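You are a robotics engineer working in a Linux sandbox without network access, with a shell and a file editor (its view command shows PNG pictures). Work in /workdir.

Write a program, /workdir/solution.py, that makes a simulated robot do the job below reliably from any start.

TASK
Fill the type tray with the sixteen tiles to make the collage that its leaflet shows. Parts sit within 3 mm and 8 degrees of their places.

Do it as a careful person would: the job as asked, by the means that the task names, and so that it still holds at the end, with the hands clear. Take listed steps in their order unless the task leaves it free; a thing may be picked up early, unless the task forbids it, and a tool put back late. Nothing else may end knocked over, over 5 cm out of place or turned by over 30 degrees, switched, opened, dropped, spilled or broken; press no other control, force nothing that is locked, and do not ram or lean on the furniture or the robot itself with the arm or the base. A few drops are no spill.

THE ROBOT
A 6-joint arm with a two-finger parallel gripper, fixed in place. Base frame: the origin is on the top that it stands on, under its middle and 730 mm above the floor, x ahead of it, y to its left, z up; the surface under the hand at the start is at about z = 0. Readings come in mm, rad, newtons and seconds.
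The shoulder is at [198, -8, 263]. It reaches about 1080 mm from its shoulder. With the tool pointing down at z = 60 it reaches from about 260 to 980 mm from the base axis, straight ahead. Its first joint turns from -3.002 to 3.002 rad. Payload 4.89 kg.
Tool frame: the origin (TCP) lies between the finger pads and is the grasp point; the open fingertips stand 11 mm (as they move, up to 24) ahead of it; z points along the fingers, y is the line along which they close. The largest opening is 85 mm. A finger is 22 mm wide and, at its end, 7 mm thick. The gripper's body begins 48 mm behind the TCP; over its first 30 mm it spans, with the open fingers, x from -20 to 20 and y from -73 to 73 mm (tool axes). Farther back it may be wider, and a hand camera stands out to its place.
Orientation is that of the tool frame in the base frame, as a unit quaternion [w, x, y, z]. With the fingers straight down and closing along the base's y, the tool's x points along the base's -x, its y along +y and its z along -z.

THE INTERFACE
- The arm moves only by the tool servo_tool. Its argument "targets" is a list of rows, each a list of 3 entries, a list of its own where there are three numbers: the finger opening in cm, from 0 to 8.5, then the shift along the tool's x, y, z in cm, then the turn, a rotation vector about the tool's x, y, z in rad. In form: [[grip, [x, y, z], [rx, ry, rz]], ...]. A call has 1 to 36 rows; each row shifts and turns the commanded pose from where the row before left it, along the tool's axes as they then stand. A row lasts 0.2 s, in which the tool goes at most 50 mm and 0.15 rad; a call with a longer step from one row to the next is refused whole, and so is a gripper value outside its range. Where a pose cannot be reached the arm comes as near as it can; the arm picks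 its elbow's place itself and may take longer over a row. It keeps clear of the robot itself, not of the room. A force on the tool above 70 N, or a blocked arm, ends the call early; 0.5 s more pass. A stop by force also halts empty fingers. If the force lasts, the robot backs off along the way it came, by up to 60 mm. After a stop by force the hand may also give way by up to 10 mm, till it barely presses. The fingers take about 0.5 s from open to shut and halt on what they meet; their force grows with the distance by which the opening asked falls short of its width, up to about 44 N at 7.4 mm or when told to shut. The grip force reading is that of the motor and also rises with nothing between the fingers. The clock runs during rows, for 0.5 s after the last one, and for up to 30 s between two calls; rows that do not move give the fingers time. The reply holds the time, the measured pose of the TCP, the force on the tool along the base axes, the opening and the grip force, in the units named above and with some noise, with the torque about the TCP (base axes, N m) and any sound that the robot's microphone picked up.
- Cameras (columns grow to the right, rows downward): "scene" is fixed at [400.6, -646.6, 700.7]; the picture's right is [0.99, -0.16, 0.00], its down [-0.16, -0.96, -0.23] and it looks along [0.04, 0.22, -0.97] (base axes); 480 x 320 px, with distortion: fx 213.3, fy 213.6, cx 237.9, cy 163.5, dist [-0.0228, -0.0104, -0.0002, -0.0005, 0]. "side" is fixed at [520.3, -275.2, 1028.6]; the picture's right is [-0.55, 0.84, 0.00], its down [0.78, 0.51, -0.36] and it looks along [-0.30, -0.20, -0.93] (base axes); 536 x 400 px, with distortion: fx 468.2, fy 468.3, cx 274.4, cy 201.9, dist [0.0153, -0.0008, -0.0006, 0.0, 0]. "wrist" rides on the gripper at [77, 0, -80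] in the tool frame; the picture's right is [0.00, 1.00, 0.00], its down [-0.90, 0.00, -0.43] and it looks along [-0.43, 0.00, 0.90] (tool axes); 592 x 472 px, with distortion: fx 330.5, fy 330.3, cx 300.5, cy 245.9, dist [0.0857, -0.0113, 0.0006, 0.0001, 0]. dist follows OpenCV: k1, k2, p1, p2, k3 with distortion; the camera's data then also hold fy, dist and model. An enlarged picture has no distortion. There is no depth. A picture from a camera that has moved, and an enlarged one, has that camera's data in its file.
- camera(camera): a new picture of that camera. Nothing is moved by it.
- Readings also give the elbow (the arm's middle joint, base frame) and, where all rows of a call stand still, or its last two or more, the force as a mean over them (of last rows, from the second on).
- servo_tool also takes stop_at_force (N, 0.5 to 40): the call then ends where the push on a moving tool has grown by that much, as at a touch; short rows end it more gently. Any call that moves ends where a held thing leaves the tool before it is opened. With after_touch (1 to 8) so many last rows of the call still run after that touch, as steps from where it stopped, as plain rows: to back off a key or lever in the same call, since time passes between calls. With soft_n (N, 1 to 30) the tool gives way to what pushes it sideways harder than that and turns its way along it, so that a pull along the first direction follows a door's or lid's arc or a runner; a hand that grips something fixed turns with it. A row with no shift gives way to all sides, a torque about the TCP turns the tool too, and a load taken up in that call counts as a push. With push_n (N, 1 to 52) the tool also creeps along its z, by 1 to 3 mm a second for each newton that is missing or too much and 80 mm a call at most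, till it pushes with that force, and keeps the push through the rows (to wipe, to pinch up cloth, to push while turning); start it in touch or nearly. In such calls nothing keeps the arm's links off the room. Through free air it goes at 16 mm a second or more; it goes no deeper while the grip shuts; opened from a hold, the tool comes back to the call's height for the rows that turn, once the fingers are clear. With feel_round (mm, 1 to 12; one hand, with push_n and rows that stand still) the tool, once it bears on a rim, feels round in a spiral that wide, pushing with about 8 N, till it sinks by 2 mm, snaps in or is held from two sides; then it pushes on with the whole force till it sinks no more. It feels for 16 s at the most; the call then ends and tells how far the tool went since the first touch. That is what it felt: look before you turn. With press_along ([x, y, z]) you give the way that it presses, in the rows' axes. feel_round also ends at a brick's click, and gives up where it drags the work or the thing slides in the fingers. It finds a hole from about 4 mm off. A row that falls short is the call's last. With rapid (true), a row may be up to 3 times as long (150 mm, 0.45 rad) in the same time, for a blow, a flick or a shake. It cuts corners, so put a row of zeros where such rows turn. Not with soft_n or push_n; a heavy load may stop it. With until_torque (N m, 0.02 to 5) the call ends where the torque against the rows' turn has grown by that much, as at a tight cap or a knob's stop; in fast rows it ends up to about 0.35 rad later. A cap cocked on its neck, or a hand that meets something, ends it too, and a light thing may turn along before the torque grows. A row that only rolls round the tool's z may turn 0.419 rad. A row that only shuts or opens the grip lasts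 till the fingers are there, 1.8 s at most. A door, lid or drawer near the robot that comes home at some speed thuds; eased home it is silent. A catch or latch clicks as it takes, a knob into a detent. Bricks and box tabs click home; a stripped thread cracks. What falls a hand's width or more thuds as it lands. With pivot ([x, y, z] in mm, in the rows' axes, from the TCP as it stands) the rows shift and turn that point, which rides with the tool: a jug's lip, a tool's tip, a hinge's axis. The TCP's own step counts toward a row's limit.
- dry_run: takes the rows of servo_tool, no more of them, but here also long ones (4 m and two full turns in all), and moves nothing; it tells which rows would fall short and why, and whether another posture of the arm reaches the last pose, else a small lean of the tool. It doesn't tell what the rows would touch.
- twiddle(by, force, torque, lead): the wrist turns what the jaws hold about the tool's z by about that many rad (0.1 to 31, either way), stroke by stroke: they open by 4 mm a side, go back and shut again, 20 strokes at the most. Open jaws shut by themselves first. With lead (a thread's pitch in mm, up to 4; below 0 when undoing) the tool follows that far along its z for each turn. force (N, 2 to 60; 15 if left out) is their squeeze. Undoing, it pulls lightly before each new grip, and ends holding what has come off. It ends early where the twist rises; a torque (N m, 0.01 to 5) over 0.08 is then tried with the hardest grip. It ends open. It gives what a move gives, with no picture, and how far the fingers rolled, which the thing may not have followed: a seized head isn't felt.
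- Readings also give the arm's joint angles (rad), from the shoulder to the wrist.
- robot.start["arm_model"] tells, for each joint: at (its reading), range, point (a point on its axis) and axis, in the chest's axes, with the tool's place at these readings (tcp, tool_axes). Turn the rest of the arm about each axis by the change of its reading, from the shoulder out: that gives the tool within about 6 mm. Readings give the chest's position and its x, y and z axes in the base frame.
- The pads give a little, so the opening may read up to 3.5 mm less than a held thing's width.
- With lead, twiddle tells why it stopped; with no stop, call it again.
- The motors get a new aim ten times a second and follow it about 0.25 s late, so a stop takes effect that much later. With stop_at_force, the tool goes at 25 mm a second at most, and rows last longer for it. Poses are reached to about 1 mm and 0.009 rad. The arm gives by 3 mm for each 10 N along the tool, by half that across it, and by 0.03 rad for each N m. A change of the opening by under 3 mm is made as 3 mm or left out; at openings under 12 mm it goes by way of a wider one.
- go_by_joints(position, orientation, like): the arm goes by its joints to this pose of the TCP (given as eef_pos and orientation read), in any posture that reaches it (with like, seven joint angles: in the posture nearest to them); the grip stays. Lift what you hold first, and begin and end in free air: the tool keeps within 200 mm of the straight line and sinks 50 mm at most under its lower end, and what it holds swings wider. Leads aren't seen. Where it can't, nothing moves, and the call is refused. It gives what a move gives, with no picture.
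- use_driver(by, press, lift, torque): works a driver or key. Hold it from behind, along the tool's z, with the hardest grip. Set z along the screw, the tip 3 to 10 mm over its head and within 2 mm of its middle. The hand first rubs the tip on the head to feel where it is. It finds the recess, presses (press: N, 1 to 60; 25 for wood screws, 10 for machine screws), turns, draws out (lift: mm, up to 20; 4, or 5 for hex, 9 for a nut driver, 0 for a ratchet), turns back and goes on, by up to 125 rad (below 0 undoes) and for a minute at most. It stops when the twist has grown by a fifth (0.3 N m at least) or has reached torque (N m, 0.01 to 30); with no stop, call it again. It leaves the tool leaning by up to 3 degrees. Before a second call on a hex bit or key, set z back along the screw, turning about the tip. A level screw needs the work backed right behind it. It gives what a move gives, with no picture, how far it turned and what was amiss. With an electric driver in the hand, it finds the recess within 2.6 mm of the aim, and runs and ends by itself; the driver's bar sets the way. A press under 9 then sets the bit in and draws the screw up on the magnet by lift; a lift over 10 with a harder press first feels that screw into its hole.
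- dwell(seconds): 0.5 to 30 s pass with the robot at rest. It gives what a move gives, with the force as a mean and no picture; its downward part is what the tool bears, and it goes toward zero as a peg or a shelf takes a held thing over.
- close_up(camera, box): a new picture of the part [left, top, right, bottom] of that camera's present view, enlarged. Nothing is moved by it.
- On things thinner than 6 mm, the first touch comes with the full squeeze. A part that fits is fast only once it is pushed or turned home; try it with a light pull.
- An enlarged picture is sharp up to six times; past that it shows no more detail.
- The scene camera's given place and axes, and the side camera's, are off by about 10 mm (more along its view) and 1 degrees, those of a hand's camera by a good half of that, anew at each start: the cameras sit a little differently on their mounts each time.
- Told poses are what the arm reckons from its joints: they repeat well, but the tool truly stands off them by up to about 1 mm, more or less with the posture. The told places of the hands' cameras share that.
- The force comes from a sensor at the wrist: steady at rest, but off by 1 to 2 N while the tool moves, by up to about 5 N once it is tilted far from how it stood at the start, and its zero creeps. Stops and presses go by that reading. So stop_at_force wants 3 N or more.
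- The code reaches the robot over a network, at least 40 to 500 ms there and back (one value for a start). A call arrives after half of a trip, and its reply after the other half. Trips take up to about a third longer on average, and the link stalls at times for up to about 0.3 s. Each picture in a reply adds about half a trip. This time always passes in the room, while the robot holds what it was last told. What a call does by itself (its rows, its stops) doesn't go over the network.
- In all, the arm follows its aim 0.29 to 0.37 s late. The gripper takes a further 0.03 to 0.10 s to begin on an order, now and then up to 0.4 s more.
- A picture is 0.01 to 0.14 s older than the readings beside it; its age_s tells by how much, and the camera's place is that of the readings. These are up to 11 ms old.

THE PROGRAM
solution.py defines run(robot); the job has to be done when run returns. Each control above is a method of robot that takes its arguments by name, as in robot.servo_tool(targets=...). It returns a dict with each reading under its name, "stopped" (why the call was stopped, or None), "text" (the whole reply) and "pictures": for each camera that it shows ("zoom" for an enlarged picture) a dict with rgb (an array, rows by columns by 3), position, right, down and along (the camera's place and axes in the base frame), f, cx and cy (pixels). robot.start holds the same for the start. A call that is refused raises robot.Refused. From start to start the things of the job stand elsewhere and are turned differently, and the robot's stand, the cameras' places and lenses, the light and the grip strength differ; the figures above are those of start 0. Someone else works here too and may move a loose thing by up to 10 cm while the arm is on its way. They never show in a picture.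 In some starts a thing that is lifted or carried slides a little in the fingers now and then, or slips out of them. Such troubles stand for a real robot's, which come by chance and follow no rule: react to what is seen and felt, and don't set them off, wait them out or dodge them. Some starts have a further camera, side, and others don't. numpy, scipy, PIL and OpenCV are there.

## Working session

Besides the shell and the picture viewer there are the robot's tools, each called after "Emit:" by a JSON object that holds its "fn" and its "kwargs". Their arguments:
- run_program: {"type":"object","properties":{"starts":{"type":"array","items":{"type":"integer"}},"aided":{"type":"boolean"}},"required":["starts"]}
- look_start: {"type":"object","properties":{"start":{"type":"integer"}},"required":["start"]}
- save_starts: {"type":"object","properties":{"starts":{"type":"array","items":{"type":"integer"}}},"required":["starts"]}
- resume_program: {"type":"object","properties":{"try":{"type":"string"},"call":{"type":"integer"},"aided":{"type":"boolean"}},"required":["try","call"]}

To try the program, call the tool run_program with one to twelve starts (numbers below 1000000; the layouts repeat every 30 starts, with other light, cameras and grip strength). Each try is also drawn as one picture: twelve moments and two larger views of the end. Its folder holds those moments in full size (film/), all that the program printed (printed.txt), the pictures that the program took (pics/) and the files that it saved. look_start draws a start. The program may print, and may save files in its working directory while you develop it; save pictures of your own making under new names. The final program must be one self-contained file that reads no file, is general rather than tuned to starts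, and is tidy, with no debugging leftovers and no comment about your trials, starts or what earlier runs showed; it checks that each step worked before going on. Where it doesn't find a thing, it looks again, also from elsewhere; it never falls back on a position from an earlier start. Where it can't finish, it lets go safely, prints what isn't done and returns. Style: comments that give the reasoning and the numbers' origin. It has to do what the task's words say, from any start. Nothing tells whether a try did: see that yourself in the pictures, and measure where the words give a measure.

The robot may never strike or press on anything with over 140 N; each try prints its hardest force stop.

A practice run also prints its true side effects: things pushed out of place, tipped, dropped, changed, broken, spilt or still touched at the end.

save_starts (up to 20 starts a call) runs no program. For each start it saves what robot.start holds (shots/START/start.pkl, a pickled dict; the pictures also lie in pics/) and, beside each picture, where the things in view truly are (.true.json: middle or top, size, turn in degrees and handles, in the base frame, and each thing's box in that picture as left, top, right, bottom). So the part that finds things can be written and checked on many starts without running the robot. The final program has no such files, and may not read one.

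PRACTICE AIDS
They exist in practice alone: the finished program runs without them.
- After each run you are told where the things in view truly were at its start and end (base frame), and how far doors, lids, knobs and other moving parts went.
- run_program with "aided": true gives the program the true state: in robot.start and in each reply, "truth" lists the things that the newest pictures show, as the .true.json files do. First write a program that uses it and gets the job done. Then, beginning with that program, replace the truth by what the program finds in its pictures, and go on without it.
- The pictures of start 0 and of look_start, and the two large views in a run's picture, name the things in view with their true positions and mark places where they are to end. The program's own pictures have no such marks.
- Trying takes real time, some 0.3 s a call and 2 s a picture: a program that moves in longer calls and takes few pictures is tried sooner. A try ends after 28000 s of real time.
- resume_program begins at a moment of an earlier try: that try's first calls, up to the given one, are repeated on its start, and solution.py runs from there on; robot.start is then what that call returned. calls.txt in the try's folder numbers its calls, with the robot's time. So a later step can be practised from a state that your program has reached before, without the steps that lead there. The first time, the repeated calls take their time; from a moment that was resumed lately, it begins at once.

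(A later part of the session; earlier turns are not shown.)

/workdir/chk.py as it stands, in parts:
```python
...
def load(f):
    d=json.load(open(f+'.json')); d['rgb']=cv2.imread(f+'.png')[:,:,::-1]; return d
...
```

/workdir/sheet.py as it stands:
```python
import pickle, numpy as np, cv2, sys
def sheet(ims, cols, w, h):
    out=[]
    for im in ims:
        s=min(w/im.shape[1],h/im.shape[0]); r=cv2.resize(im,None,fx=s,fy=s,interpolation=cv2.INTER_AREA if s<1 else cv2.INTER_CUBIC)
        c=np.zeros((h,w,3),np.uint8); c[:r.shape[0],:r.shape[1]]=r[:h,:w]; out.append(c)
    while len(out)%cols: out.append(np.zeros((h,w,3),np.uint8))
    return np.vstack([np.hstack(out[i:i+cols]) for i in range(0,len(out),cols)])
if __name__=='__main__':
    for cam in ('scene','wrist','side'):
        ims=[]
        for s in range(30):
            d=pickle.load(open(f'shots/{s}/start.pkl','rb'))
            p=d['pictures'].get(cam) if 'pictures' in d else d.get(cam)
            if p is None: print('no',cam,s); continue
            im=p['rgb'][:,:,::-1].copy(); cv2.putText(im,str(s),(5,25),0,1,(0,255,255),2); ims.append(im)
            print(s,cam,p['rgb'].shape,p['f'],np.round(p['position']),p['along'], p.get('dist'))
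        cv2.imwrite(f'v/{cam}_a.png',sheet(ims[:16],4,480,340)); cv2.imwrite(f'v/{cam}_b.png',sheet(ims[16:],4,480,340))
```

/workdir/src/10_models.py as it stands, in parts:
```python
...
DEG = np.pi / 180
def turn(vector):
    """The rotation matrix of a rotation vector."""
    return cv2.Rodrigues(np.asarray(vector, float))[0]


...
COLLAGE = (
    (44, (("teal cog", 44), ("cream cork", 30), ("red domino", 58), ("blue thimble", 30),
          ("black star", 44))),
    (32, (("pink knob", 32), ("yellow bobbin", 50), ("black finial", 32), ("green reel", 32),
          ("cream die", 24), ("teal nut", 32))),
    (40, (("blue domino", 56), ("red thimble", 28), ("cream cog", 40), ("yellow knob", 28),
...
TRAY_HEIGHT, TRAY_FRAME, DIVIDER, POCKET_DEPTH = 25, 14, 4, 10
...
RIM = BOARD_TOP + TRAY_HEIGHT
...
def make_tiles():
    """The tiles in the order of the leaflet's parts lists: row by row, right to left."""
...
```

Emit:
{"fn": "run_program", "kwargs": {"starts": [63,64,66,67,68,69,70,71,74,76,77,78]}}

```text
start 63: the program ran to its end; ended at 853 s after 416 calls; force stops 0; side effects: none; picture: runs/020_start63/film.png
truly, at the start (base frame, mm): type tray middle [330.0, -468.0, 25.0], turned 2.0 degrees; teal cog tile middle [269.0, -818.0, 26.0], turned 66.0 degrees; cream cork tile middle [247.0, -707.0, 29.0], turned -6.0 degrees; red domino tile middle [329.0, -723.0, 25.0], turned 76.0 degrees; blue thimble tile middle [106.0, -351.0, 17.0], turned 11.0 degrees; black star tile middle [492.0, -788.0, 19.0], turned -87.0 degrees; pink knob tile middle [499.0, -725.0, 16.0], turned -94.0 degrees; yellow bobbin tile middle [357.0, -143.0, 27.0], turned 75.0 degrees; black finial tile middle [225.0, -98.0, 32.0], turned -93.0 degrees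; green reel tile middle [400.0, -270.0, 30.0], turned -23.0 degrees; cream die tile middle [456.0, -319.0, 27.0], turned -161.0 degrees; teal nut tile middle [294.0, -189.0, 26.0], turned -72.0 degrees; blue domino tile middle [196.0, -329.0, 25.0], turned 11.0 degrees; red thimble tile middle [353.0, -607.0, 29.0], turned -131.0 degrees; cream cog tile middle [175.0, -618.0, 26.0], turned 0.0 degrees; yellow knob tile middle [463.0, -190.0, 28.0], turned -113.0 degrees
truly, at the end (base frame, mm): type tray middle [330.0, -468.0, 25.0], turned 2.0 degrees; teal cog tile middle [240.0, -422.0, 40.0], turned 1.0 degrees; cream cork tile middle [281.0, -420.0, 43.0], turned -178.0 degrees; red domino tile middle [329.0, -419.0, 39.0], turned 1.0 degrees; blue thimble tile middle [376.0, -417.0, 43.0], turned 2.0 degrees; black star tile middle [417.0, -416.0, 40.0], turned 2.0 degrees; pink knob tile middle [235.0, -464.0, 42.0], turned -178.0 degrees; yellow bobbin tile middle [280.0, -463.0, 41.0], turned 2.0 degrees; black finial tile middle [325.0, -461.0, 46.0], turned 91.0 degrees; green reel tile middle [361.0, -460.0, 44.0], turned -88.0 degrees; cream die tile middle [393.0, -459.0, 41.0], turned -178.0 degrees; teal nut tile middle [425.0, -458.0, 40.0], turned -178.0 degrees; blue domino tile middle [248.0, -503.0, 39.0], turned 2.0 degrees; red thimble tile middle [294.0, -502.0, 43.0], turned -179.0 degrees; cream cog tile middle [332.0, -501.0, 40.0], turned 92.0 degrees; yellow knob tile middle [370.0, -500.0, 42.0], turned -178.0 degrees
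Looking again for the red domino tile: the tile has slipped out.
Looking again for the red domino tile: the tile has slipped out.
Looking again for the red domino tile: the tile has slipped out.
All sixteen tiles sit in the tray.

start 64: the program ran to its end; ended at 682 s after 376 calls; force stops 0; side effects: none; picture: runs/020_start64/film.png
truly, at the start (base frame, mm): type tray middle [290.0, -463.0, 25.0], turned -123.0 degrees; teal cog tile middle [121.0, -658.0, 21.0], turned 160.0 degrees; cream cork tile middle [240.0, -804.0, 29.0], turned -77.0 degrees; red domino tile middle [480.0, -799.0, 23.0], turned 31.0 degrees; blue thimble tile middle [96.0, -530.0, 17.0], turned -15.0 degrees; black star tile middle [449.0, -707.0, 26.0], turned -12.0 degrees; pink knob tile middle [391.0, -813.0, 28.0], turned -179.0 degrees; yellow bobbin tile middle [343.0, -150.0, 27.0], turned -90.0 degrees; black finial tile middle [105.0, -289.0, 20.0], turned 168.0 degrees; green reel tile middle [317.0, -217.0, 30.0], turned 57.0 degrees; cream die tile middle [460.0, -216.0, 27.0], turned -109.0 degrees; teal nut tile middle [267.0, -150.0, 26.0], turned -90.0 degrees; blue domino tile middle [243.0, -236.0, 25.0], turned 130.0 degrees; red thimble tile middle [333.0, -697.0, 29.0], turned -149.0 degrees; cream cog tile middle [124.0, -765.0, 21.0], turned -63.0 degrees; yellow knob tile middle [411.0, -197.0, 28.0], turned 2.0 degrees
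truly, at the end (base frame, mm): type tray middle [290.0, -464.0, 25.0], turned -123.0 degrees; teal cog tile middle [380.0, -417.0, 40.0], turned -123.0 degrees; cream cork tile middle [358.0, -451.0, 43.0], turned 57.0 degrees; red domino tile middle [332.0, -491.0, 39.0], turned 57.0 degrees; blue thimble tile middle [306.0, -531.0, 43.0], turned 56.0 degrees; black star tile middle [283.0, -565.0, 40.0], turned -124.0 degrees; pink knob tile middle [349.0, -389.0, 42.0], turned 57.0 degrees; yellow bobbin tile middle [324.0, -426.0, 41.0], turned 57.0 degrees; black finial tile middle [299.0, -463.0, 46.0], turned -124.0 degrees; green reel tile middle [280.0, -494.0, 44.0], turned -123.0 degrees; cream die tile middle [263.0, -521.0, 41.0], turned 57.0 degrees; teal nut tile middle [244.0, -547.0, 40.0], turned 57.0 degrees; blue domino tile middle [309.0, -376.0, 39.0], turned -123.0 degrees; red thimble tile middle [284.0, -415.0, 43.0], turned 56.0 degrees; cream cog tile middle [262.0, -447.0, 40.0], turned -33.0 degrees; yellow knob tile middle [242.0, -479.0, 42.0], turned -123.0 degrees
All sixteen tiles sit in the tray.

start 66: the program ran to its end; ended at 624 s after 355 calls; force stops 0; side effects: none; picture: runs/020_start66/film.png
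truly, at the start (base frame, mm): type tray middle [329.0, -451.0, 25.0], turned -69.0 degrees; teal cog tile middle [157.0, -692.0, 26.0], turned -93.0 degrees; cream cork tile middle [173.0, -801.0, 29.0], turned -87.0 degrees; red domino tile middle [323.0, -815.0, 25.0], turned 172.0 degrees; blue thimble tile middle [112.0, -368.0, 17.0], turned 25.0 degrees; black star tile middle [365.0, -725.0, 26.0], turned 35.0 degrees; pink knob tile middle [457.0, -810.0, 28.0], turned -106.0 degrees; yellow bobbin tile middle [368.0, -159.0, 27.0], turned -106.0 degrees; black finial tile middle [238.0, -148.0, 32.0], turned -96.0 degrees; green reel tile middle [459.0, -201.0, 30.0], turned 13.0 degrees; cream die tile middle [411.0, -216.0, 27.0], turned -177.0 degrees; teal nut tile middle [288.0, -132.0, 26.0], turned 8.0 degrees; blue domino tile middle [118.0, -297.0, 20.0], turned -175.0 degrees; red thimble tile middle [449.0, -668.0, 29.0], turned 168.0 degrees; cream cog tile middle [110.0, -516.0, 14.0], turned 47.0 degrees; yellow knob tile middle [279.0, -269.0, 28.0], turned 168.0 degrees
truly, at the end (base frame, mm): type tray middle [329.0, -451.0, 25.0], turned -69.0 degrees; teal cog tile middle [343.0, -350.0, 40.0], turned -159.0 degrees; cream cork tile middle [358.0, -389.0, 43.0], turned -69.0 degrees; red domino tile middle [375.0, -434.0, 39.0], turned -69.0 degrees; blue thimble tile middle [393.0, -479.0, 43.0], turned -69.0 degrees; black star tile middle [408.0, -516.0, 40.0], turned -69.0 degrees; pink knob tile middle [302.0, -360.0, 42.0], turned 111.0 degrees; yellow bobbin tile middle [319.0, -402.0, 41.0], turned 111.0 degrees; black finial tile middle [335.0, -444.0, 46.0], turned 111.0 degrees; green reel tile middle [348.0, -478.0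, 44.0], turned -69.0 degrees; cream die tile middle [359.0, -508.0, 41.0], turned 111.0 degrees; teal nut tile middle [370.0, -538.0, 40.0], turned -68.0 degrees; blue domino tile middle [269.0, -386.0, 39.0], turned -69.0 degrees; red thimble tile middle [285.0, -429.0, 43.0], turned 111.0 degrees; cream cog tile middle [299.0, -465.0, 40.0], turned -69.0 degrees; yellow knob tile middle [313.0, -499.0, 42.0], turned 111.0 degrees
Looking again for the black star tile: the tile is not where it was.
Looking again for the red domino tile: the tile has slipped out.
All sixteen tiles sit in the tray.

start 67: the program ran to its end; ended at 673 s after 334 calls; force stops 0; side effects: none; picture: runs/020_start67/film.png
truly, at the start (base frame, mm): type tray middle [588.0, -119.0, 25.0], turned 57.0 degrees; teal cog tile middle [762.0, -438.0, 14.0], turned -123.0 degrees; cream cork tile middle [495.0, -345.0, 17.0], turned -126.0 degrees; red domino tile middle [805.0, -337.0, 25.0], turned -59.0 degrees; blue thimble tile middle [716.0, -383.0, 29.0], turned 137.0 degrees; black star tile middle [862.0, -291.0, 26.0], turned 26.0 degrees; pink knob tile middle [745.0, -240.0, 28.0], turned -35.0 degrees; yellow bobbin tile middle [483.0, 210.0, 22.0], turned -144.0 degrees; black finial tile middle [342.0, -112.0, 32.0], turned -53.0 degrees; green reel tile middle [408.0, 186.0, 30.0], turned -177.0 degrees; cream die tile middle [439.0, -6.0, 27.0], turned 75.0 degrees; teal nut tile middle [352.0, 119.0, 26.0], turned 26.0 degrees; blue domino tile middle [390.0, -80.0, 25.0], turned -59.0 degrees; red thimble tile middle [770.0, -194.0, 29.0], turned -115.0 degrees; cream cog tile middle [430.0, -219.0, 26.0], turned 87.0 degrees; yellow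 knob tile middle [530.0, 78.0, 28.0], turned -88.0 degrees
truly, at the end (base frame, mm): type tray middle [589.0, -119.0, 25.0], turned 57.0 degrees; teal cog tile middle [499.0, -167.0, 40.0], turned 57.0 degrees; cream cork tile middle [521.0, -133.0, 43.0], turned -122.0 degrees; red domino tile middle [547.0, -93.0, 39.0], turned -122.0 degrees; blue thimble tile middle [573.0, -52.0, 43.0], turned -122.0 degrees; black star tile middle [595.0, -18.0, 40.0], turned 57.0 degrees; pink knob tile middle [531.0, -195.0, 42.0], turned -33.0 degrees; yellow bobbin tile middle [556.0, -157.0, 41.0], turned -123.0 degrees; black finial tile middle [580.0, -119.0, 46.0], turned -33.0 degrees; green reel tile middle [599.0, -90.0, 44.0], turned -123.0 degrees; cream die tile middle [616.0, -62.0, 41.0], turned 57.0 degrees; teal nut tile middle [634.0, -36.0, 40.0], turned 57.0 degrees; blue domino tile middle [571.0, -207.0, 39.0], turned -123.0 degrees; red thimble tile middle [596.0, -168.0, 43.0], turned -123.0 degrees; cream cog tile middle [617.0, -136.0, 40.0], turned 57.0 degrees; yellow knob tile middle [637.0, -104.0, 42.0], turned -123.0 degrees
Looking again for the teal cog tile: the tile is not where it was.
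All sixteen tiles sit in the tray.

start 68: the program ran to its end; ended at 727 s after 361 calls; force stops 0; side effects: none; picture: runs/020_start68/film.png
truly, at the start (base frame, mm): type tray middle [311.0, -450.0, 25.0], turned -90.0 degrees; teal cog tile middle [246.0, -853.0, 14.0], turned -172.0 degrees; cream cork tile middle [172.0, -575.0, 29.0], turned 52.0 degrees; red domino tile middle [354.0, -725.0, 25.0], turned 178.0 degrees; blue thimble tile middle [145.0, -715.0, 29.0], turned -22.0 degrees; black star tile middle [455.0, -749.0, 26.0], turned 99.0 degrees; pink knob tile middle [391.0, -611.0, 28.0], turned 66.0 degrees; yellow bobbin tile middle [356.0, -132.0, 27.0], turned -133.0 degrees; black finial tile middle [239.0, -82.0, 32.0], turned 129.0 degrees; green reel tile middle [399.0, -287.0, 30.0], turned 20.0 degrees; cream die tile middle [504.0, -226.0, 11.0], turned -21.0 degrees; teal nut tile middle [267.0, -150.0, 26.0], turned -90.0 degrees; blue domino tile middle [180.0, -327.0, 25.0], turned 117.0 degrees; red thimble tile middle [451.0, -606.0, 29.0], turned -22.0 degrees; cream cog tile middle [244.0, -684.0, 26.0], turned 0.0 degrees; yellow knob tile middle [439.0, -147.0, 28.0], turned 83.0 degrees
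truly, at the end (base frame, mm): type tray middle [311.0, -450.0, 25.0], turned -90.0 degrees; teal cog tile middle [360.0, -361.0, 40.0], turned 90.0 degrees; cream cork tile middle [360.0, -402.0, 43.0], turned -90.0 degrees; red domino tile middle [360.0, -450.0, 39.0], turned -90.0 degrees; blue thimble tile middle [360.0, -498.0, 43.0], turned 90.0 degrees; black star tile middle [360.0, -539.0, 40.0], turned -90.0 degrees; pink knob tile middle [318.0, -355.0, 42.0], turned -90.0 degrees; yellow bobbin tile middle [318.0, -400.0, 41.0], turned 90.0 degrees; black finial tile middle [318.0, -445.0, 46.0], turned 90.0 degrees; green reel tile middle [318.0, -481.0, 44.0], turned -90.0 degrees; cream die tile middle [318.0, -513.0, 41.0], turned -90.0 degrees; teal nut tile middle [318.0, -545.0, 40.0], turned -90.0 degrees; blue domino tile middle [277.0, -367.0, 39.0], turned -90.0 degrees; red thimble tile middle [278.0, -413.0, 43.0], turned -90.0 degrees; cream cog tile middle [278.0, -451.0, 40.0], turned -90.0 degrees; yellow knob tile middle [278.0, -489.0, 42.0], turned -91.0 degrees
Looking again for the teal nut tile: the tile has slipped out.
Looking again for the cream die tile: the tile is not where it was.
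All sixteen tiles sit in the tray.

start 69: the program ran to its end; ended at 682 s after 335 calls; force stops 0; side effects: none; picture: runs/020_start69/film.png
truly, at the start (base frame, mm): type tray middle [311.0, -450.0, 25.0], turned -90.0 degrees; teal cog tile middle [104.0, -716.0, 14.0], turned -42.0 degrees; cream cork tile middle [216.0, -841.0, 23.0], turned 37.0 degrees; red domino tile middle [319.0, -819.0, 25.0], turned -27.0 degrees; blue thimble tile middle [147.0, -484.0, 29.0], turned 111.0 degrees; black star tile middle [453.0, -783.0, 26.0], turned 5.0 degrees; pink knob tile middle [380.0, -746.0, 28.0], turned 6.0 degrees; yellow bobbin tile middle [439.0, -457.0, 27.0], turned -126.0 degrees; black finial tile middle [238.0, -65.0, 26.0], turned -146.0 degrees; green reel tile middle [291.0, -253.0, 30.0], turned 0.0 degrees; cream die tile middle [435.0, -217.0, 27.0], turned 99.0 degrees; teal nut tile middle [275.0, -146.0, 26.0], turned 56.0 degrees; blue domino tile middle [149.0, -291.0, 25.0], turned 158.0 degrees; red thimble tile middle [404.0, -667.0, 29.0], turned 1.0 degrees; cream cog tile middle [269.0, -732.0, 26.0], turned 75.0 degrees; yellow knob tile middle [427.0, -303.0, 28.0], turned 167.0 degrees
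truly, at the end (base frame, mm): type tray middle [311.0, -450.0, 25.0], turned -90.0 degrees; teal cog tile middle [361.0, -361.0, 40.0], turned 180.0 degrees; cream cork tile middle [361.0, -402.0, 43.0], turned 90.0 degrees; red domino tile middle [360.0, -450.0, 39.0], turned 90.0 degrees; blue thimble tile middle [360.0, -498.0, 43.0], turned -90.0 degrees; black star tile middle [361.0, -539.0, 40.0], turned -90.0 degrees; pink knob tile middle [318.0, -355.0, 42.0], turned -90.0 degrees; yellow bobbin tile middle [319.0, -400.0, 41.0], turned 90.0 degrees; black finial tile middle [318.0, -445.0, 46.0], turned -91.0 degrees; green reel tile middle [318.0, -481.0, 44.0], turned -90.0 degrees; cream die tile middle [319.0, -513.0, 41.0], turned -90.0 degrees; teal nut tile middle [319.0, -545.0, 40.0], turned -90.0 degrees; blue domino tile middle [278.0, -367.0, 39.0], turned -90.0 degrees; red thimble tile middle [278.0, -413.0, 43.0], turned -90.0 degrees; cream cog tile middle [279.0, -451.0, 40.0], turned 0.0 degrees; yellow knob tile middle [278.0, -489.0, 42.0], turned -90.0 degrees
All sixteen tiles sit in the tray.

start 70: the program ran to its end; ended at 664 s after 354 calls; force stops 0; side effects: none; picture: runs/020_start70/film.png
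truly, at the start (base frame, mm): type tray middle [311.0, -450.0, 25.0], turned -90.0 degrees; teal cog tile middle [212.0, -744.0, 26.0], turned -77.0 degrees; cream cork tile middle [120.0, -781.0, 23.0], turned -64.0 degrees; red domino tile middle [363.0, -735.0, 25.0], turned -50.0 degrees; blue thimble tile middle [207.0, -844.0, 17.0], turned -3.0 degrees; black star tile middle [457.0, -726.0, 26.0], turned -55.0 degrees; pink knob tile middle [373.0, -815.0, 28.0], turned 138.0 degrees; yellow bobbin tile middle [488.0, -133.0, 23.0], turned 38.0 degrees; black finial tile middle [218.0, -105.0, 32.0], turned -102.0 degrees; green reel tile middle [448.0, -272.0, 30.0], turned 105.0 degrees; cream die tile middle [394.0, -220.0, 27.0], turned -107.0 degrees; teal nut tile middle [295.0, -138.0, 26.0], turned -118.0 degrees; blue domino tile middle [130.0, -284.0, 22.0], turned -126.0 degrees; red thimble tile middle [387.0, -650.0, 29.0], turned -13.0 degrees; cream cog tile middle [115.0, -540.0, 14.0], turned -75.0 degrees; yellow knob tile middle [437.0, -362.0, 28.0], turned -142.0 degrees
truly, at the end (base frame, mm): type tray middle [311.0, -450.0, 25.0], turned -90.0 degrees; teal cog tile middle [361.0, -361.0, 40.0], turned -180.0 degrees; cream cork tile middle [360.0, -402.0, 43.0], turned 91.0 degrees; red domino tile middle [360.0, -450.0, 39.0], turned 90.0 degrees; blue thimble tile middle [361.0, -498.0, 43.0], turned 90.0 degrees; black star tile middle [361.0, -539.0, 40.0], turned -90.0 degrees; pink knob tile middle [318.0, -355.0, 42.0], turned 1.0 degrees; yellow bobbin tile middle [318.0, -400.0, 41.0], turned -90.0 degrees; black finial tile middle [318.0, -445.0, 46.0], turned 0.0 degrees; green reel tile middle [318.0, -481.0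, 44.0], turned 0.0 degrees; cream die tile middle [318.0, -513.0, 41.0], turned 90.0 degrees; teal nut tile middle [319.0, -545.0, 40.0], turned 90.0 degrees; blue domino tile middle [278.0, -367.0, 39.0], turned 90.0 degrees; red thimble tile middle [278.0, -413.0, 43.0], turned 89.0 degrees; cream cog tile middle [278.0, -451.0, 40.0], turned -180.0 degrees; yellow knob tile middle [278.0, -489.0, 42.0], turned 89.0 degrees
All sixteen tiles sit in the tray.

start 71: the program ran to its end; ended at 848 s after 372 calls; force stops 0; side effects: none; picture: runs/020_start71/film.png
truly, at the start (base frame, mm): type tray middle [326.0, -466.0, 25.0], turned -176.0 degrees; teal cog tile middle [100.0, -630.0, 14.0], turned 63.0 degrees; cream cork tile middle [222.0, -632.0, 29.0], turned -49.0 degrees; red domino tile middle [339.0, -723.0, 25.0], turned -168.0 degrees; blue thimble tile middle [149.0, -570.0, 29.0], turned 101.0 degrees; black star tile middle [496.0, -730.0, 20.0], turned 124.0 degrees; pink knob tile middle [311.0, -597.0, 28.0], turned -143.0 degrees; yellow bobbin tile middle [344.0, -186.0, 27.0], turned -21.0 degrees; black finial tile middle [239.0, -129.0, 32.0], turned 130.0 degrees; green reel tile middle [311.0, -252.0, 30.0], turned 145.0 degrees; cream die tile middle [349.0, -327.0, 27.0], turned 57.0 degrees; teal nut tile middle [273.0, -314.0, 26.0], turned 149.0 degrees; blue domino tile middle [148.0, -279.0, 25.0], turned -22.0 degrees; red thimble tile middle [306.0, -809.0, 29.0], turned -36.0 degrees; cream cog tile middle [124.0, -705.0, 21.0], turned -18.0 degrees; yellow knob tile middle [443.0, -157.0, 28.0], turned -92.0 degrees
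truly, at the end (base frame, mm): type tray middle [326.0, -466.0, 25.0], turned -176.0 degrees; teal cog tile middle [419.0, -509.0, 40.0], turned -176.0 degrees; cream cork tile middle [378.0, -511.0, 43.0], turned 5.0 degrees; red domino tile middle [330.0, -515.0, 39.0], turned 4.0 degrees; blue thimble tile middle [282.0, -519.0, 43.0], turned -176.0 degrees; black star tile middle [241.0, -522.0, 40.0], turned -176.0 degrees; pink knob tile middle [422.0, -466.0, 42.0], turned 4.0 degrees; yellow bobbin tile middle [377.0, -469.0, 41.0], turned 4.0 degrees; black finial tile middle [332.0, -472.0, 46.0], turned -176.0 degrees; green reel tile middle [296.0, -476.0, 44.0], turned -86.0 degrees; cream die tile middle [264.0, -478.0, 41.0], turned -176.0 degrees; teal nut tile middle [232.0, -480.0, 40.0], turned -176.0 degrees; blue domino tile middle [406.0, -427.0, 39.0], turned 4.0 degrees; red thimble tile middle [361.0, -430.0, 43.0], turned -176.0 degrees; cream cog tile middle [323.0, -433.0, 40.0], turned -175.0 degrees; yellow knob tile middle [285.0, -437.0, 42.0], turned 4.0 degrees
All sixteen tiles sit in the tray.

start 74: the program ran to its end; ended at 994 s after 476 calls; force stops 0; side effects: none; picture: runs/020_start74/film.png
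truly, at the start (base frame, mm): type tray middle [266.0, -394.0, 25.0], turned -174.0 degrees; teal cog tile middle [133.0, -647.0, 23.0], turned 62.0 degrees; cream cork tile middle [124.0, -812.0, 17.0], turned -158.0 degrees; red domino tile middle [380.0, -572.0, 25.0], turned -42.0 degrees; blue thimble tile middle [252.0, -578.0, 29.0], turned 6.0 degrees; black star tile middle [471.0, -765.0, 26.0], turned -106.0 degrees; pink knob tile middle [387.0, -714.0, 28.0], turned 75.0 degrees; yellow bobbin tile middle [439.0, -147.0, 27.0], turned 177.0 degrees; black finial tile middle [216.0, -60.0, 20.0], turned 0.0 degrees; green reel tile middle [447.0, -296.0, 30.0], turned 73.0 degrees; cream die tile middle [408.0, -207.0, 27.0], turned 73.0 degrees; teal nut tile middle [279.0, -156.0, 26.0], turned 96.0 degrees; blue domino tile middle [189.0, -249.0, 25.0], turned -89.0 degrees; red thimble tile middle [364.0, -814.0, 29.0], turned 134.0 degrees; cream cog tile middle [197.0, -782.0, 26.0], turned 42.0 degrees; yellow knob tile middle [458.0, -385.0, 28.0], turned 88.0 degrees
truly, at the end (base frame, mm): type tray middle [266.0, -395.0, 25.0], turned -173.0 degrees; teal cog tile middle [360.0, -434.0, 40.0], turned -173.0 degrees; cream cork tile middle [319.0, -439.0, 43.0], turned 6.0 degrees; red domino tile middle [271.0, -444.0, 39.0], turned -173.0 degrees; blue thimble tile middle [224.0, -450.0, 43.0], turned -173.0 degrees; black star tile middle [183.0, -455.0, 40.0], turned -173.0 degrees; pink knob tile middle [361.0, -391.0, 42.0], turned -173.0 degrees; yellow bobbin tile middle [316.0, -397.0, 41.0], turned 7.0 degrees; black finial tile middle [272.0, -402.0, 46.0], turned 7.0 degrees; green reel tile middle [236.0, -406.0, 44.0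], turned -173.0 degrees; cream die tile middle [204.0, -410.0, 41.0], turned -173.0 degrees; teal nut tile middle [173.0, -413.0, 40.0], turned -173.0 degrees; blue domino tile middle [345.0, -353.0, 39.0], turned -173.0 degrees; red thimble tile middle [299.0, -359.0, 43.0], turned -173.0 degrees; cream cog tile middle [261.0, -363.0, 40.0], turned -173.0 degrees; yellow knob tile middle [223.0, -368.0, 42.0], turned -173.0 degrees
Looking again for the black star tile: the grip did not take.
Looking again for the blue thimble tile: the tile has slipped out.
Looking again for the blue thimble tile: the tile has slipped out.
All sixteen tiles sit in the tray.

start 76: the program ran to its end; ended at 656 s after 343 calls; force stops 0; side effects: none; picture: runs/020_start76/film.png
truly, at the start (base frame, mm): type tray middle [269.0, -482.0, 25.0], turned -4.0 degrees; teal cog tile middle [242.0, -675.0, 26.0], turned -174.0 degrees; cream cork tile middle [177.0, -781.0, 29.0], turned 1.0 degrees; red domino tile middle [328.0, -741.0, 25.0], turned 80.0 degrees; blue thimble tile middle [152.0, -623.0, 29.0], turned 71.0 degrees; black star tile middle [437.0, -694.0, 26.0], turned -96.0 degrees; pink knob tile middle [299.0, -646.0, 28.0], turned 110.0 degrees; yellow bobbin tile middle [328.0, -181.0, 27.0], turned -130.0 degrees; black finial tile middle [259.0, -235.0, 32.0], turned -8.0 degrees; green reel tile middle [296.0, -287.0, 30.0], turned -59.0 degrees; cream die tile middle [422.0, -358.0, 27.0], turned 172.0 degrees; teal nut tile middle [453.0, -144.0, 26.0], turned 169.0 degrees; blue domino tile middle [183.0, -306.0, 25.0], turned 69.0 degrees; red thimble tile middle [491.0, -767.0, 17.0], turned -166.0 degrees; cream cog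 tile middle [107.0, -711.0, 14.0], turned 134.0 degrees; yellow knob tile middle [413.0, -210.0, 28.0], turned 91.0 degrees
truly, at the end (base frame, mm): type tray middle [269.0, -482.0, 25.0], turned -4.0 degrees; teal cog tile middle [185.0, -427.0, 40.0], turned 176.0 degrees; cream cork tile middle [225.0, -430.0, 43.0], turned -4.0 degrees; red domino tile middle [273.0, -433.0, 39.0], turned -5.0 degrees; blue thimble tile middle [322.0, -437.0, 43.0], turned -5.0 degrees; black star tile middle [361.0, -440.0, 40.0], turned -4.0 degrees; pink knob tile middle [175.0, -468.0, 42.0], turned 86.0 degrees; yellow bobbin tile middle [220.0, -471.0, 41.0], turned 175.0 degrees; black finial tile middle [265.0, -475.0, 46.0], turned -4.0 degrees; green reel tile middle [301.0, -478.0, 44.0], turned -94.0 degrees; cream die tile middle [332.0, -480.0, 41.0], turned -4.0 degrees; teal nut tile middle [364.0, -483.0, 40.0], turned 176.0 degrees; blue domino tile middle [184.0, -508.0, 39.0], turned -5.0 degrees; red thimble tile middle [230.0, -512.0, 43.0], turned 176.0 degrees; cream cog tile middle [268.0, -515.0, 40.0], turned 86.0 degrees; yellow knob tile middle [306.0, -518.0, 42.0], turned -4.0 degrees
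Looking again for the cream die tile: the grip did not take.
All sixteen tiles sit in the tray.

start 77: the program ran to its end; ended at 833 s after 388 calls; force stops 0; side effects: none; picture: runs/020_start77/film.png
truly, at the start (base frame, mm): type tray middle [313.0, -486.0, 25.0], turned -178.0 degrees; teal cog tile middle [224.0, -742.0, 26.0], turned 165.0 degrees; cream cork tile middle [152.0, -801.0, 29.0], turned -168.0 degrees; red domino tile middle [489.0, -797.0, 19.0], turned -86.0 degrees; blue thimble tile middle [127.0, -517.0, 25.0], turned -128.0 degrees; black star tile middle [433.0, -717.0, 26.0], turned -123.0 degrees; pink knob tile middle [344.0, -760.0, 28.0], turned 1.0 degrees; yellow bobbin tile middle [452.0, -329.0, 27.0], turned -31.0 degrees; black finial tile middle [221.0, -162.0, 32.0], turned 102.0 degrees; green reel tile middle [274.0, -206.0, 30.0], turned 142.0 degrees; cream die tile middle [444.0, -275.0, 27.0], turned 88.0 degrees; teal nut tile middle [327.0, -194.0, 26.0], turned -2.0 degrees; blue domino tile middle [152.0, -304.0, 25.0], turned -119.0 degrees; red thimble tile middle [453.0, -622.0, 29.0], turned 43.0 degrees; cream cog tile middle [271.0, -621.0, 26.0], turned 22.0 degrees; yellow knob tile middle [386.0, -171.0, 28.0], turned -29.0 degrees
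truly, at the end (base frame, mm): type tray middle [313.0, -487.0, 25.0], turned -178.0 degrees; teal cog tile middle [403.0, -533.0, 40.0], turned 2.0 degrees; cream cork tile middle [363.0, -534.0, 43.0], turned 2.0 degrees; red domino tile middle [315.0, -536.0, 39.0], turned -178.0 degrees; blue thimble tile middle [267.0, -538.0, 43.0], turned 2.0 degrees; black star tile middle [225.0, -539.0, 40.0], turned -178.0 degrees; pink knob tile middle [408.0, -491.0, 42.0], turned -178.0 degrees; yellow bobbin tile middle [363.0, -493.0, 41.0], turned -178.0 degrees; black finial tile middle [318.0, -494.0, 46.0], turned 92.0 degrees; green reel tile middle [282.0, -495.0, 44.0], turned -88.0 degrees; cream die tile middle [251.0, -496.0, 41.0], turned -178.0 degrees; teal nut tile middle [218.0, -497.0, 40.0], turned -178.0 degrees; blue domino tile middle [395.0, -452.0, 39.0], turned 2.0 degrees; red thimble tile middle [349.0, -453.0, 43.0], turned 2.0 degrees; cream cog tile middle [311.0, -454.0, 40.0], turned -178.0 degrees; yellow knob tile middle [273.0, -456.0, 42.0], turned 2.0 degrees
Looking again for the cream cork tile: the grip did not take.
All sixteen tiles sit in the tray.

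start 78: the program ran to its end; ended at 813 s after 361 calls; force stops 0; side effects: none; picture: runs/020_start78/film.png
truly, at the start (base frame, mm): type tray middle [311.0, -450.0, 25.0], turned -90.0 degrees; teal cog tile middle [101.0, -769.0, 14.0], turned 79.0 degrees; cream cork tile middle [272.0, -664.0, 29.0], turned 117.0 degrees; red domino tile middle [343.0, -750.0, 25.0], turned -90.0 degrees; blue thimble tile middle [250.0, -810.0, 29.0], turned 76.0 degrees; black star tile middle [431.0, -690.0, 26.0], turned 143.0 degrees; pink knob tile middle [368.0, -687.0, 28.0], turned -103.0 degrees; yellow bobbin tile middle [416.0, -149.0, 27.0], turned -100.0 degrees; black finial tile middle [239.0, -281.0, 32.0], turned 97.0 degrees; green reel tile middle [459.0, -378.0, 30.0], turned -12.0 degrees; cream die tile middle [415.0, -293.0, 27.0], turned -123.0 degrees; teal nut tile middle [267.0, -195.0, 26.0], turned -100.0 degrees; blue domino tile middle [92.0, -291.0, 13.0], turned 29.0 degrees; red thimble tile middle [500.0, -749.0, 17.0], turned -100.0 degrees; cream cog tile middle [108.0, -421.0, 14.0], turned 110.0 degrees; yellow knob tile middle [491.0, -155.0, 22.0], turned 108.0 degrees
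truly, at the end (base frame, mm): type tray middle [311.0, -450.0, 25.0], turned -90.0 degrees; teal cog tile middle [360.0, -361.0, 40.0], turned 180.0 degrees; cream cork tile middle [360.0, -402.0, 43.0], turned -90.0 degrees; red domino tile middle [360.0, -450.0, 39.0], turned 90.0 degrees; blue thimble tile middle [360.0, -499.0, 43.0], turned -90.0 degrees; black star tile middle [361.0, -539.0, 40.0], turned -90.0 degrees; pink knob tile middle [318.0, -355.0, 42.0], turned 180.0 degrees; yellow bobbin tile middle [318.0, -401.0, 41.0], turned 90.0 degrees; black finial tile middle [318.0, -445.0, 46.0], turned 0.0 degrees; green reel tile middle [318.0, -481.0, 44.0], turned 180.0 degrees; cream die tile middle [318.0, -514.0, 41.0], turned 90.0 degrees; teal nut tile middle [318.0, -545.0, 40.0], turned 90.0 degrees; blue domino tile middle [278.0, -367.0, 39.0], turned -90.0 degrees; red thimble tile middle [279.0, -414.0, 43.0], turned 90.0 degrees; cream cog tile middle [278.0, -451.0, 40.0], turned 0.0 degrees; yellow knob tile middle [278.0, -489.0, 42.0], turned 89.0 degrees
Looking again for the pink bobbin tile: the tile is not where it was.
All sixteen tiles sit in the tray.
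```

```bash
cd /workdir && cmp solution.py runs/020_start63/solution.py && echo same && cat src/*.py | cmp - solution.py && ls runs/020_start63 runs/020_start63/film && python - <<'E'
import glob,cv2
from sheet import sheet
ims=[]
for d in sorted(glob.glob('runs/020_start*')):
    fs=sorted(glob.glob(d+'/pics/*.png'),key=lambda f:int(f.split('/')[-1].split('_')[0]))
    last=max(i for i,f in enumerate(fs) if f.endswith('wrist.png') and i+2<len(fs) and fs[i+1].endswith('zoom.png') and fs[i+2].endswith('zoom.png'))
    print(d,[f.split('/')[-1] for f in fs[last:]])
    im=cv2.imread(fs[last+1]); cv2.putText(im,d.split('_')[-1],(5,30),0,1,(0,255,255),2); ims.append(im)
cv2.imwrite('v/a.png',sheet(ims,4,444,357))
E
```

```text
same
runs/020_start63:
calls.txt
film
film.png
pics
printed.txt
solution.py

runs/020_start63/film:
00_0s.png
01_23s.png
02_62s.png
03_103s.png
04_153s.png
05_192s.png
06_271s.png
07_341s.png
08_479s.png
09_596s.png
10_780s.png
11_853s.png
runs/020_start63 ['454_wrist.png', '457_zoom.png', '460_zoom.png', '463_wrist.png', '464_zoom.png']
runs/020_start64 ['405_wrist.png', '408_zoom.png', '411_zoom.png', '414_wrist.png', '415_zoom.png', '418_wrist.png', '419_zoom.png']
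runs/020_start66 ['385_wrist.png', '388_zoom.png', '391_zoom.png', '394_wrist.png', '395_zoom.png']
runs/020_start67 ['368_wrist.png', '371_zoom.png', '374_zoom.png', '377_wrist.png', '378_zoom.png']
runs/020_start68 ['395_wrist.png', '398_zoom.png', '401_zoom.png', '404_wrist.png', '405_zoom.png']
runs/020_start69 ['362_wrist.png', '365_zoom.png', '368_zoom.png', '371_wrist.png', '372_zoom.png', '375_wrist.png', '376_zoom.png']
runs/020_start70 ['373_wrist.png', '377_zoom.png', '380_zoom.png', '383_wrist.png', '384_zoom.png', '387_wrist.png', '388_zoom.png', '391_wrist.png', '392_zoom.png', '395_wrist.png', '396_zoom.png']
runs/020_start71 ['398_wrist.png', '401_zoom.png', '405_zoom.png', '408_wrist.png', '409_zoom.png', '412_wrist.png', '415_wrist.png', '418_wrist.png', '419_zoom.png']
runs/020_start74 ['505_wrist.png', '508_zoom.png', '511_zoom.png', '514_wrist.png', '515_zoom.png', '518_wrist.png', '519_zoom.png', '522_wrist.png', '523_zoom.png', '526_wrist.png', '527_zoom.png']
runs/020_start76 ['371_wrist.png', '374_zoom.png', '377_zoom.png', '381_wrist.png', '382_zoom.png', '385_wrist.png', '386_zoom.png']
runs/020_start77 ['405_wrist.png', '408_zoom.png', '411_zoom.png', '414_wrist.png', '415_zoom.png', '418_wrist.png', '421_wrist.png', '424_wrist.png', '425_zoom.png', '428_wrist.png', '431_wrist.png', '434_wrist.png', '436_zoom.png']
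runs/020_start78 ['398_wrist.png', '401_zoom.png', '404_zoom.png', '407_wrist.png', '408_zoom.png']
```

```bash
cd /workdir && cat > t_end.py <<'E'
from rv import *
# the told true end places of run 020: tray, then tiles in the collage's order (no pink bobbin); x y z yaw
T={63:"330 -468 25 2;240 -422 40 1;281 -420 43 -178;329 -419 39 1;376 -417 43 2;417 -416 40 2;235 -464 42 -178;280 -463 41 2;325 -461 46 91;361 -460 44 -88;393 -459 41 -178;425 -458 40 -178;248 -503 39 2;294 -502 43 -179;332 -501 40 92;370 -500 42 -178",
64:"290 -464 25 -123;380 -417 40 -123;358 -451 43 57;332 -491 39 57;306 -531 43 56;283 -565 40 -124;349 -389 42 57;324 -426 41 57;299 -463 46 -124;280 -494 44 -123;263 -521 41 57;244 -547 40 57;309 -376 39 -123;284 -415 43 56;262 -447 40 -33;242 -479 42 -123",
66:"329 -451 25 -69;343 -350 40 -159;358 -389 43 -69;375 -434 39 -69;393 -479 43 -69;408 -516 40 -69;302 -360 42 111;319 -402 41 111;335 -444 46 111;348 -478 44 -69;359 -508 41 111;370 -538 40 -68;269 -386 39 -69;285 -429 43 111;299 -465 40 -69;313 -499 42 111",
67:"589 -119 25 57;499 -167 40 57;521 -133 43 -122;547 -93 39 -122;573 -52 43 -122;595 -18 40 57;531 -195 42 -33;556 -157 41 -123;580 -119 46 -33;599 -90 44 -123;616 -62 41 57;634 -36 40 57;571 -207 39 -123;596 -168 43 -123;617 -136 40 57;637 -104 42 -123",
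68:"311 -450 25 -90;360 -361 40 90;360 -402 43 -90;360 -450 39 -90;360 -498 43 90;360 -539 40 -90;318 -355 42 -90;318 -400 41 90;318 -445 46 90;318 -481 44 -90;318 -513 41 -90;318 -545 40 -90;277 -367 39 -90;278 -413 43 -90;278 -451 40 -90;278 -489 42 -91",
69:"311 -450 25 -90;361 -361 40 180;361 -402 43 90;360 -450 39 90;360 -498 43 -90;361 -539 40 -90;318 -355 42 -90;319 -400 41 90;318 -445 46 -91;318 -481 44 -90;319 -513 41 -90;319 -545 40 -90;278 -367 39 -90;278 -413 43 -90;279 -451 40 0;278 -489 42 -90",
70:"311 -450 25 -90;361 -361 40 -180;360 -402 43 91;360 -450 39 90;361 -498 43 90;361 -539 40 -90;318 -355 42 1;318 -400 41 -90;318 -445 46 0;318 -481 44 0;318 -513 41 90;319 -545 40 90;278 -367 39 90;278 -413 43 89;278 -451 40 -180;278 -489 42 89",
71:"326 -466 25 -176;419 -509 40 -176;378 -511 43 5;330 -515 39 4;282 -519 43 -176;241 -522 40 -176;422 -466 42 4;377 -469 41 4;332 -472 46 -176;296 -476 44 -86;264 -478 41 -176;232 -480 40 -176;406 -427 39 4;361 -430 43 -176;323 -433 40 -175;285 -437 42 4",
74:"266 -395 25 -173;360 -434 40 -173;319 -439 43 6;271 -444 39 -173;224 -450 43 -173;183 -455 40 -173;361 -391 42 -173;316 -397 41 7;272 -402 46 7;236 -406 44 -173;204 -410 41 -173;173 -413 40 -173;345 -353 39 -173;299 -359 43 -173;261 -363 40 -173;223 -368 42 -173",
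76:"269 -482 25 -4;185 -427 40 176;225 -430 43 -4;273 -433 39 -5;322 -437 43 -5;361 -440 40 -4;175 -468 42 86;220 -471 41 175;265 -475 46 -4;301 -478 44 -94;332 -480 41 -4;364 -483 40 176;184 -508 39 -5;230 -512 43 176;268 -515 40 86;306 -518 42 -4",
77:"313 -487 25 -178;403 -533 40 2;363 -534 43 2;315 -536 39 -178;267 -538 43 2;225 -539 40 -178;408 -491 42 -178;363 -493 41 -178;318 -494 46 92;282 -495 44 -88;251 -496 41 -178;218 -497 40 -178;395 -452 39 2;349 -453 43 2;311 -454 40 -178;273 -456 42 2",
78:"311 -450 25 -90;360 -361 40 180;360 -402 43 -90;360 -450 39 90;360 -499 43 -90;361 -539 40 -90;318 -355 42 180;318 -401 41 90;318 -445 46 0;318 -481 44 180;318 -514 41 90;318 -545 40 90;278 -367 39 -90;279 -414 43 90;278 -451 40 0;278 -489 42 89"}
tiles={t.name:t for t in make_tiles()}; names=[n for _,r in COLLAGE for n,_ in r][:15]
for s,t in T.items():
    a=np.array([r.split() for r in t.split(';')],float); R=turn(Z*a[0,3]*DEG)
    loc=(a[1:,:3]-a[0,:3])@R
    want=np.array([tiles[n].pocket[:2] for n in names])+(0,7.5)  # the told middle includes the handle
    off=norm(loc[:,:2]-want,axis=1)
    dz=a[1:,2]-np.array([RIM-POCKET_DEPTH+tiles[n].height/2 for n in names])
    per=np.array([360/tiles[n].symmetry for n in names]); dy=(a[1:,3]-a[0,3]+per/2)%per-per/2
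    print(s,f'xy {off.max():.1f} z {abs(dz).max():.1f} yaw {abs(dy).max():.0f}', (loc[:,:2]-want).mean(0))
E
python t_end.py
```

```text
63 xy 2.4 z 1.2 yaw 1 [0.16 1.6 ]
64 xy 3.1 z 1.2 yaw 1 [-0.35  2.28]
66 xy 3.0 z 1.2 yaw 1 [0.62 2.04]
67 xy 2.9 z 1.2 yaw 1 [-0.5   2.02]
68 xy 1.5 z 1.2 yaw 1 [0.   1.43]
69 xy 2.5 z 1.2 yaw 1 [0.   1.97]
70 xy 2.5 z 1.2 yaw 1 [0.   1.77]
71 xy 2.7 z 1.2 yaw 1 [-0.41  1.68]
74 xy 2.8 z 1.2 yaw 1 [0.25 2.15]
76 xy 2.6 z 1.2 yaw 1 [0.42 1.36]
77 xy 2.4 z 1.2 yaw 0 [0.03 1.67]
78 xy 2.7 z 1.2 yaw 1 [0.27 1.63]
```

```bash
cd /workdir && python - <<'E'
import json,glob
f=sorted(glob.glob('shots/0/pics/*scene*.true.json'))[0]
t=json.load(open(f)); t=t if isinstance(t,list) else t.get('things',t)
print([x for x in t if 'tray' in str(x)][:1])
E
sed -i 's/+(0,7.5)/+(0,HANDLE_SIZE[1]\/2)/' t_end.py && python t_end.py
```

```text
[{'name': 'type tray', 'centre': [311.0, -450.0, 25.0], 'size': [250.0, 171.0, 25.0], 'yaw': -90.0, 'tilt': 0, 'foot_top_z': [12.0, 37.0], 'box': [177, 119, 234, 201]}]
63 xy 0.9 z 1.2 yaw 1 [ 0.16 -0.4 ]
64 xy 1.3 z 1.2 yaw 1 [-0.35  0.28]
66 xy 1.4 z 1.2 yaw 1 [0.62 0.04]
67 xy 1.2 z 1.2 yaw 1 [-0.5   0.02]
68 xy 1.5 z 1.2 yaw 1 [ 0.   -0.57]
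69 xy 0.5 z 1.2 yaw 1 [ 0.   -0.03]
70 xy 0.5 z 1.2 yaw 1 [ 0.   -0.23]
71 xy 1.2 z 1.2 yaw 1 [-0.41 -0.32]
74 xy 1.1 z 1.2 yaw 1 [0.25 0.15]
76 xy 2.0 z 1.2 yaw 1 [ 0.42 -0.64]
77 xy 1.0 z 1.2 yaw 0 [ 0.03 -0.33]
78 xy 1.1 z 1.2 yaw 1 [ 0.27 -0.37]
```

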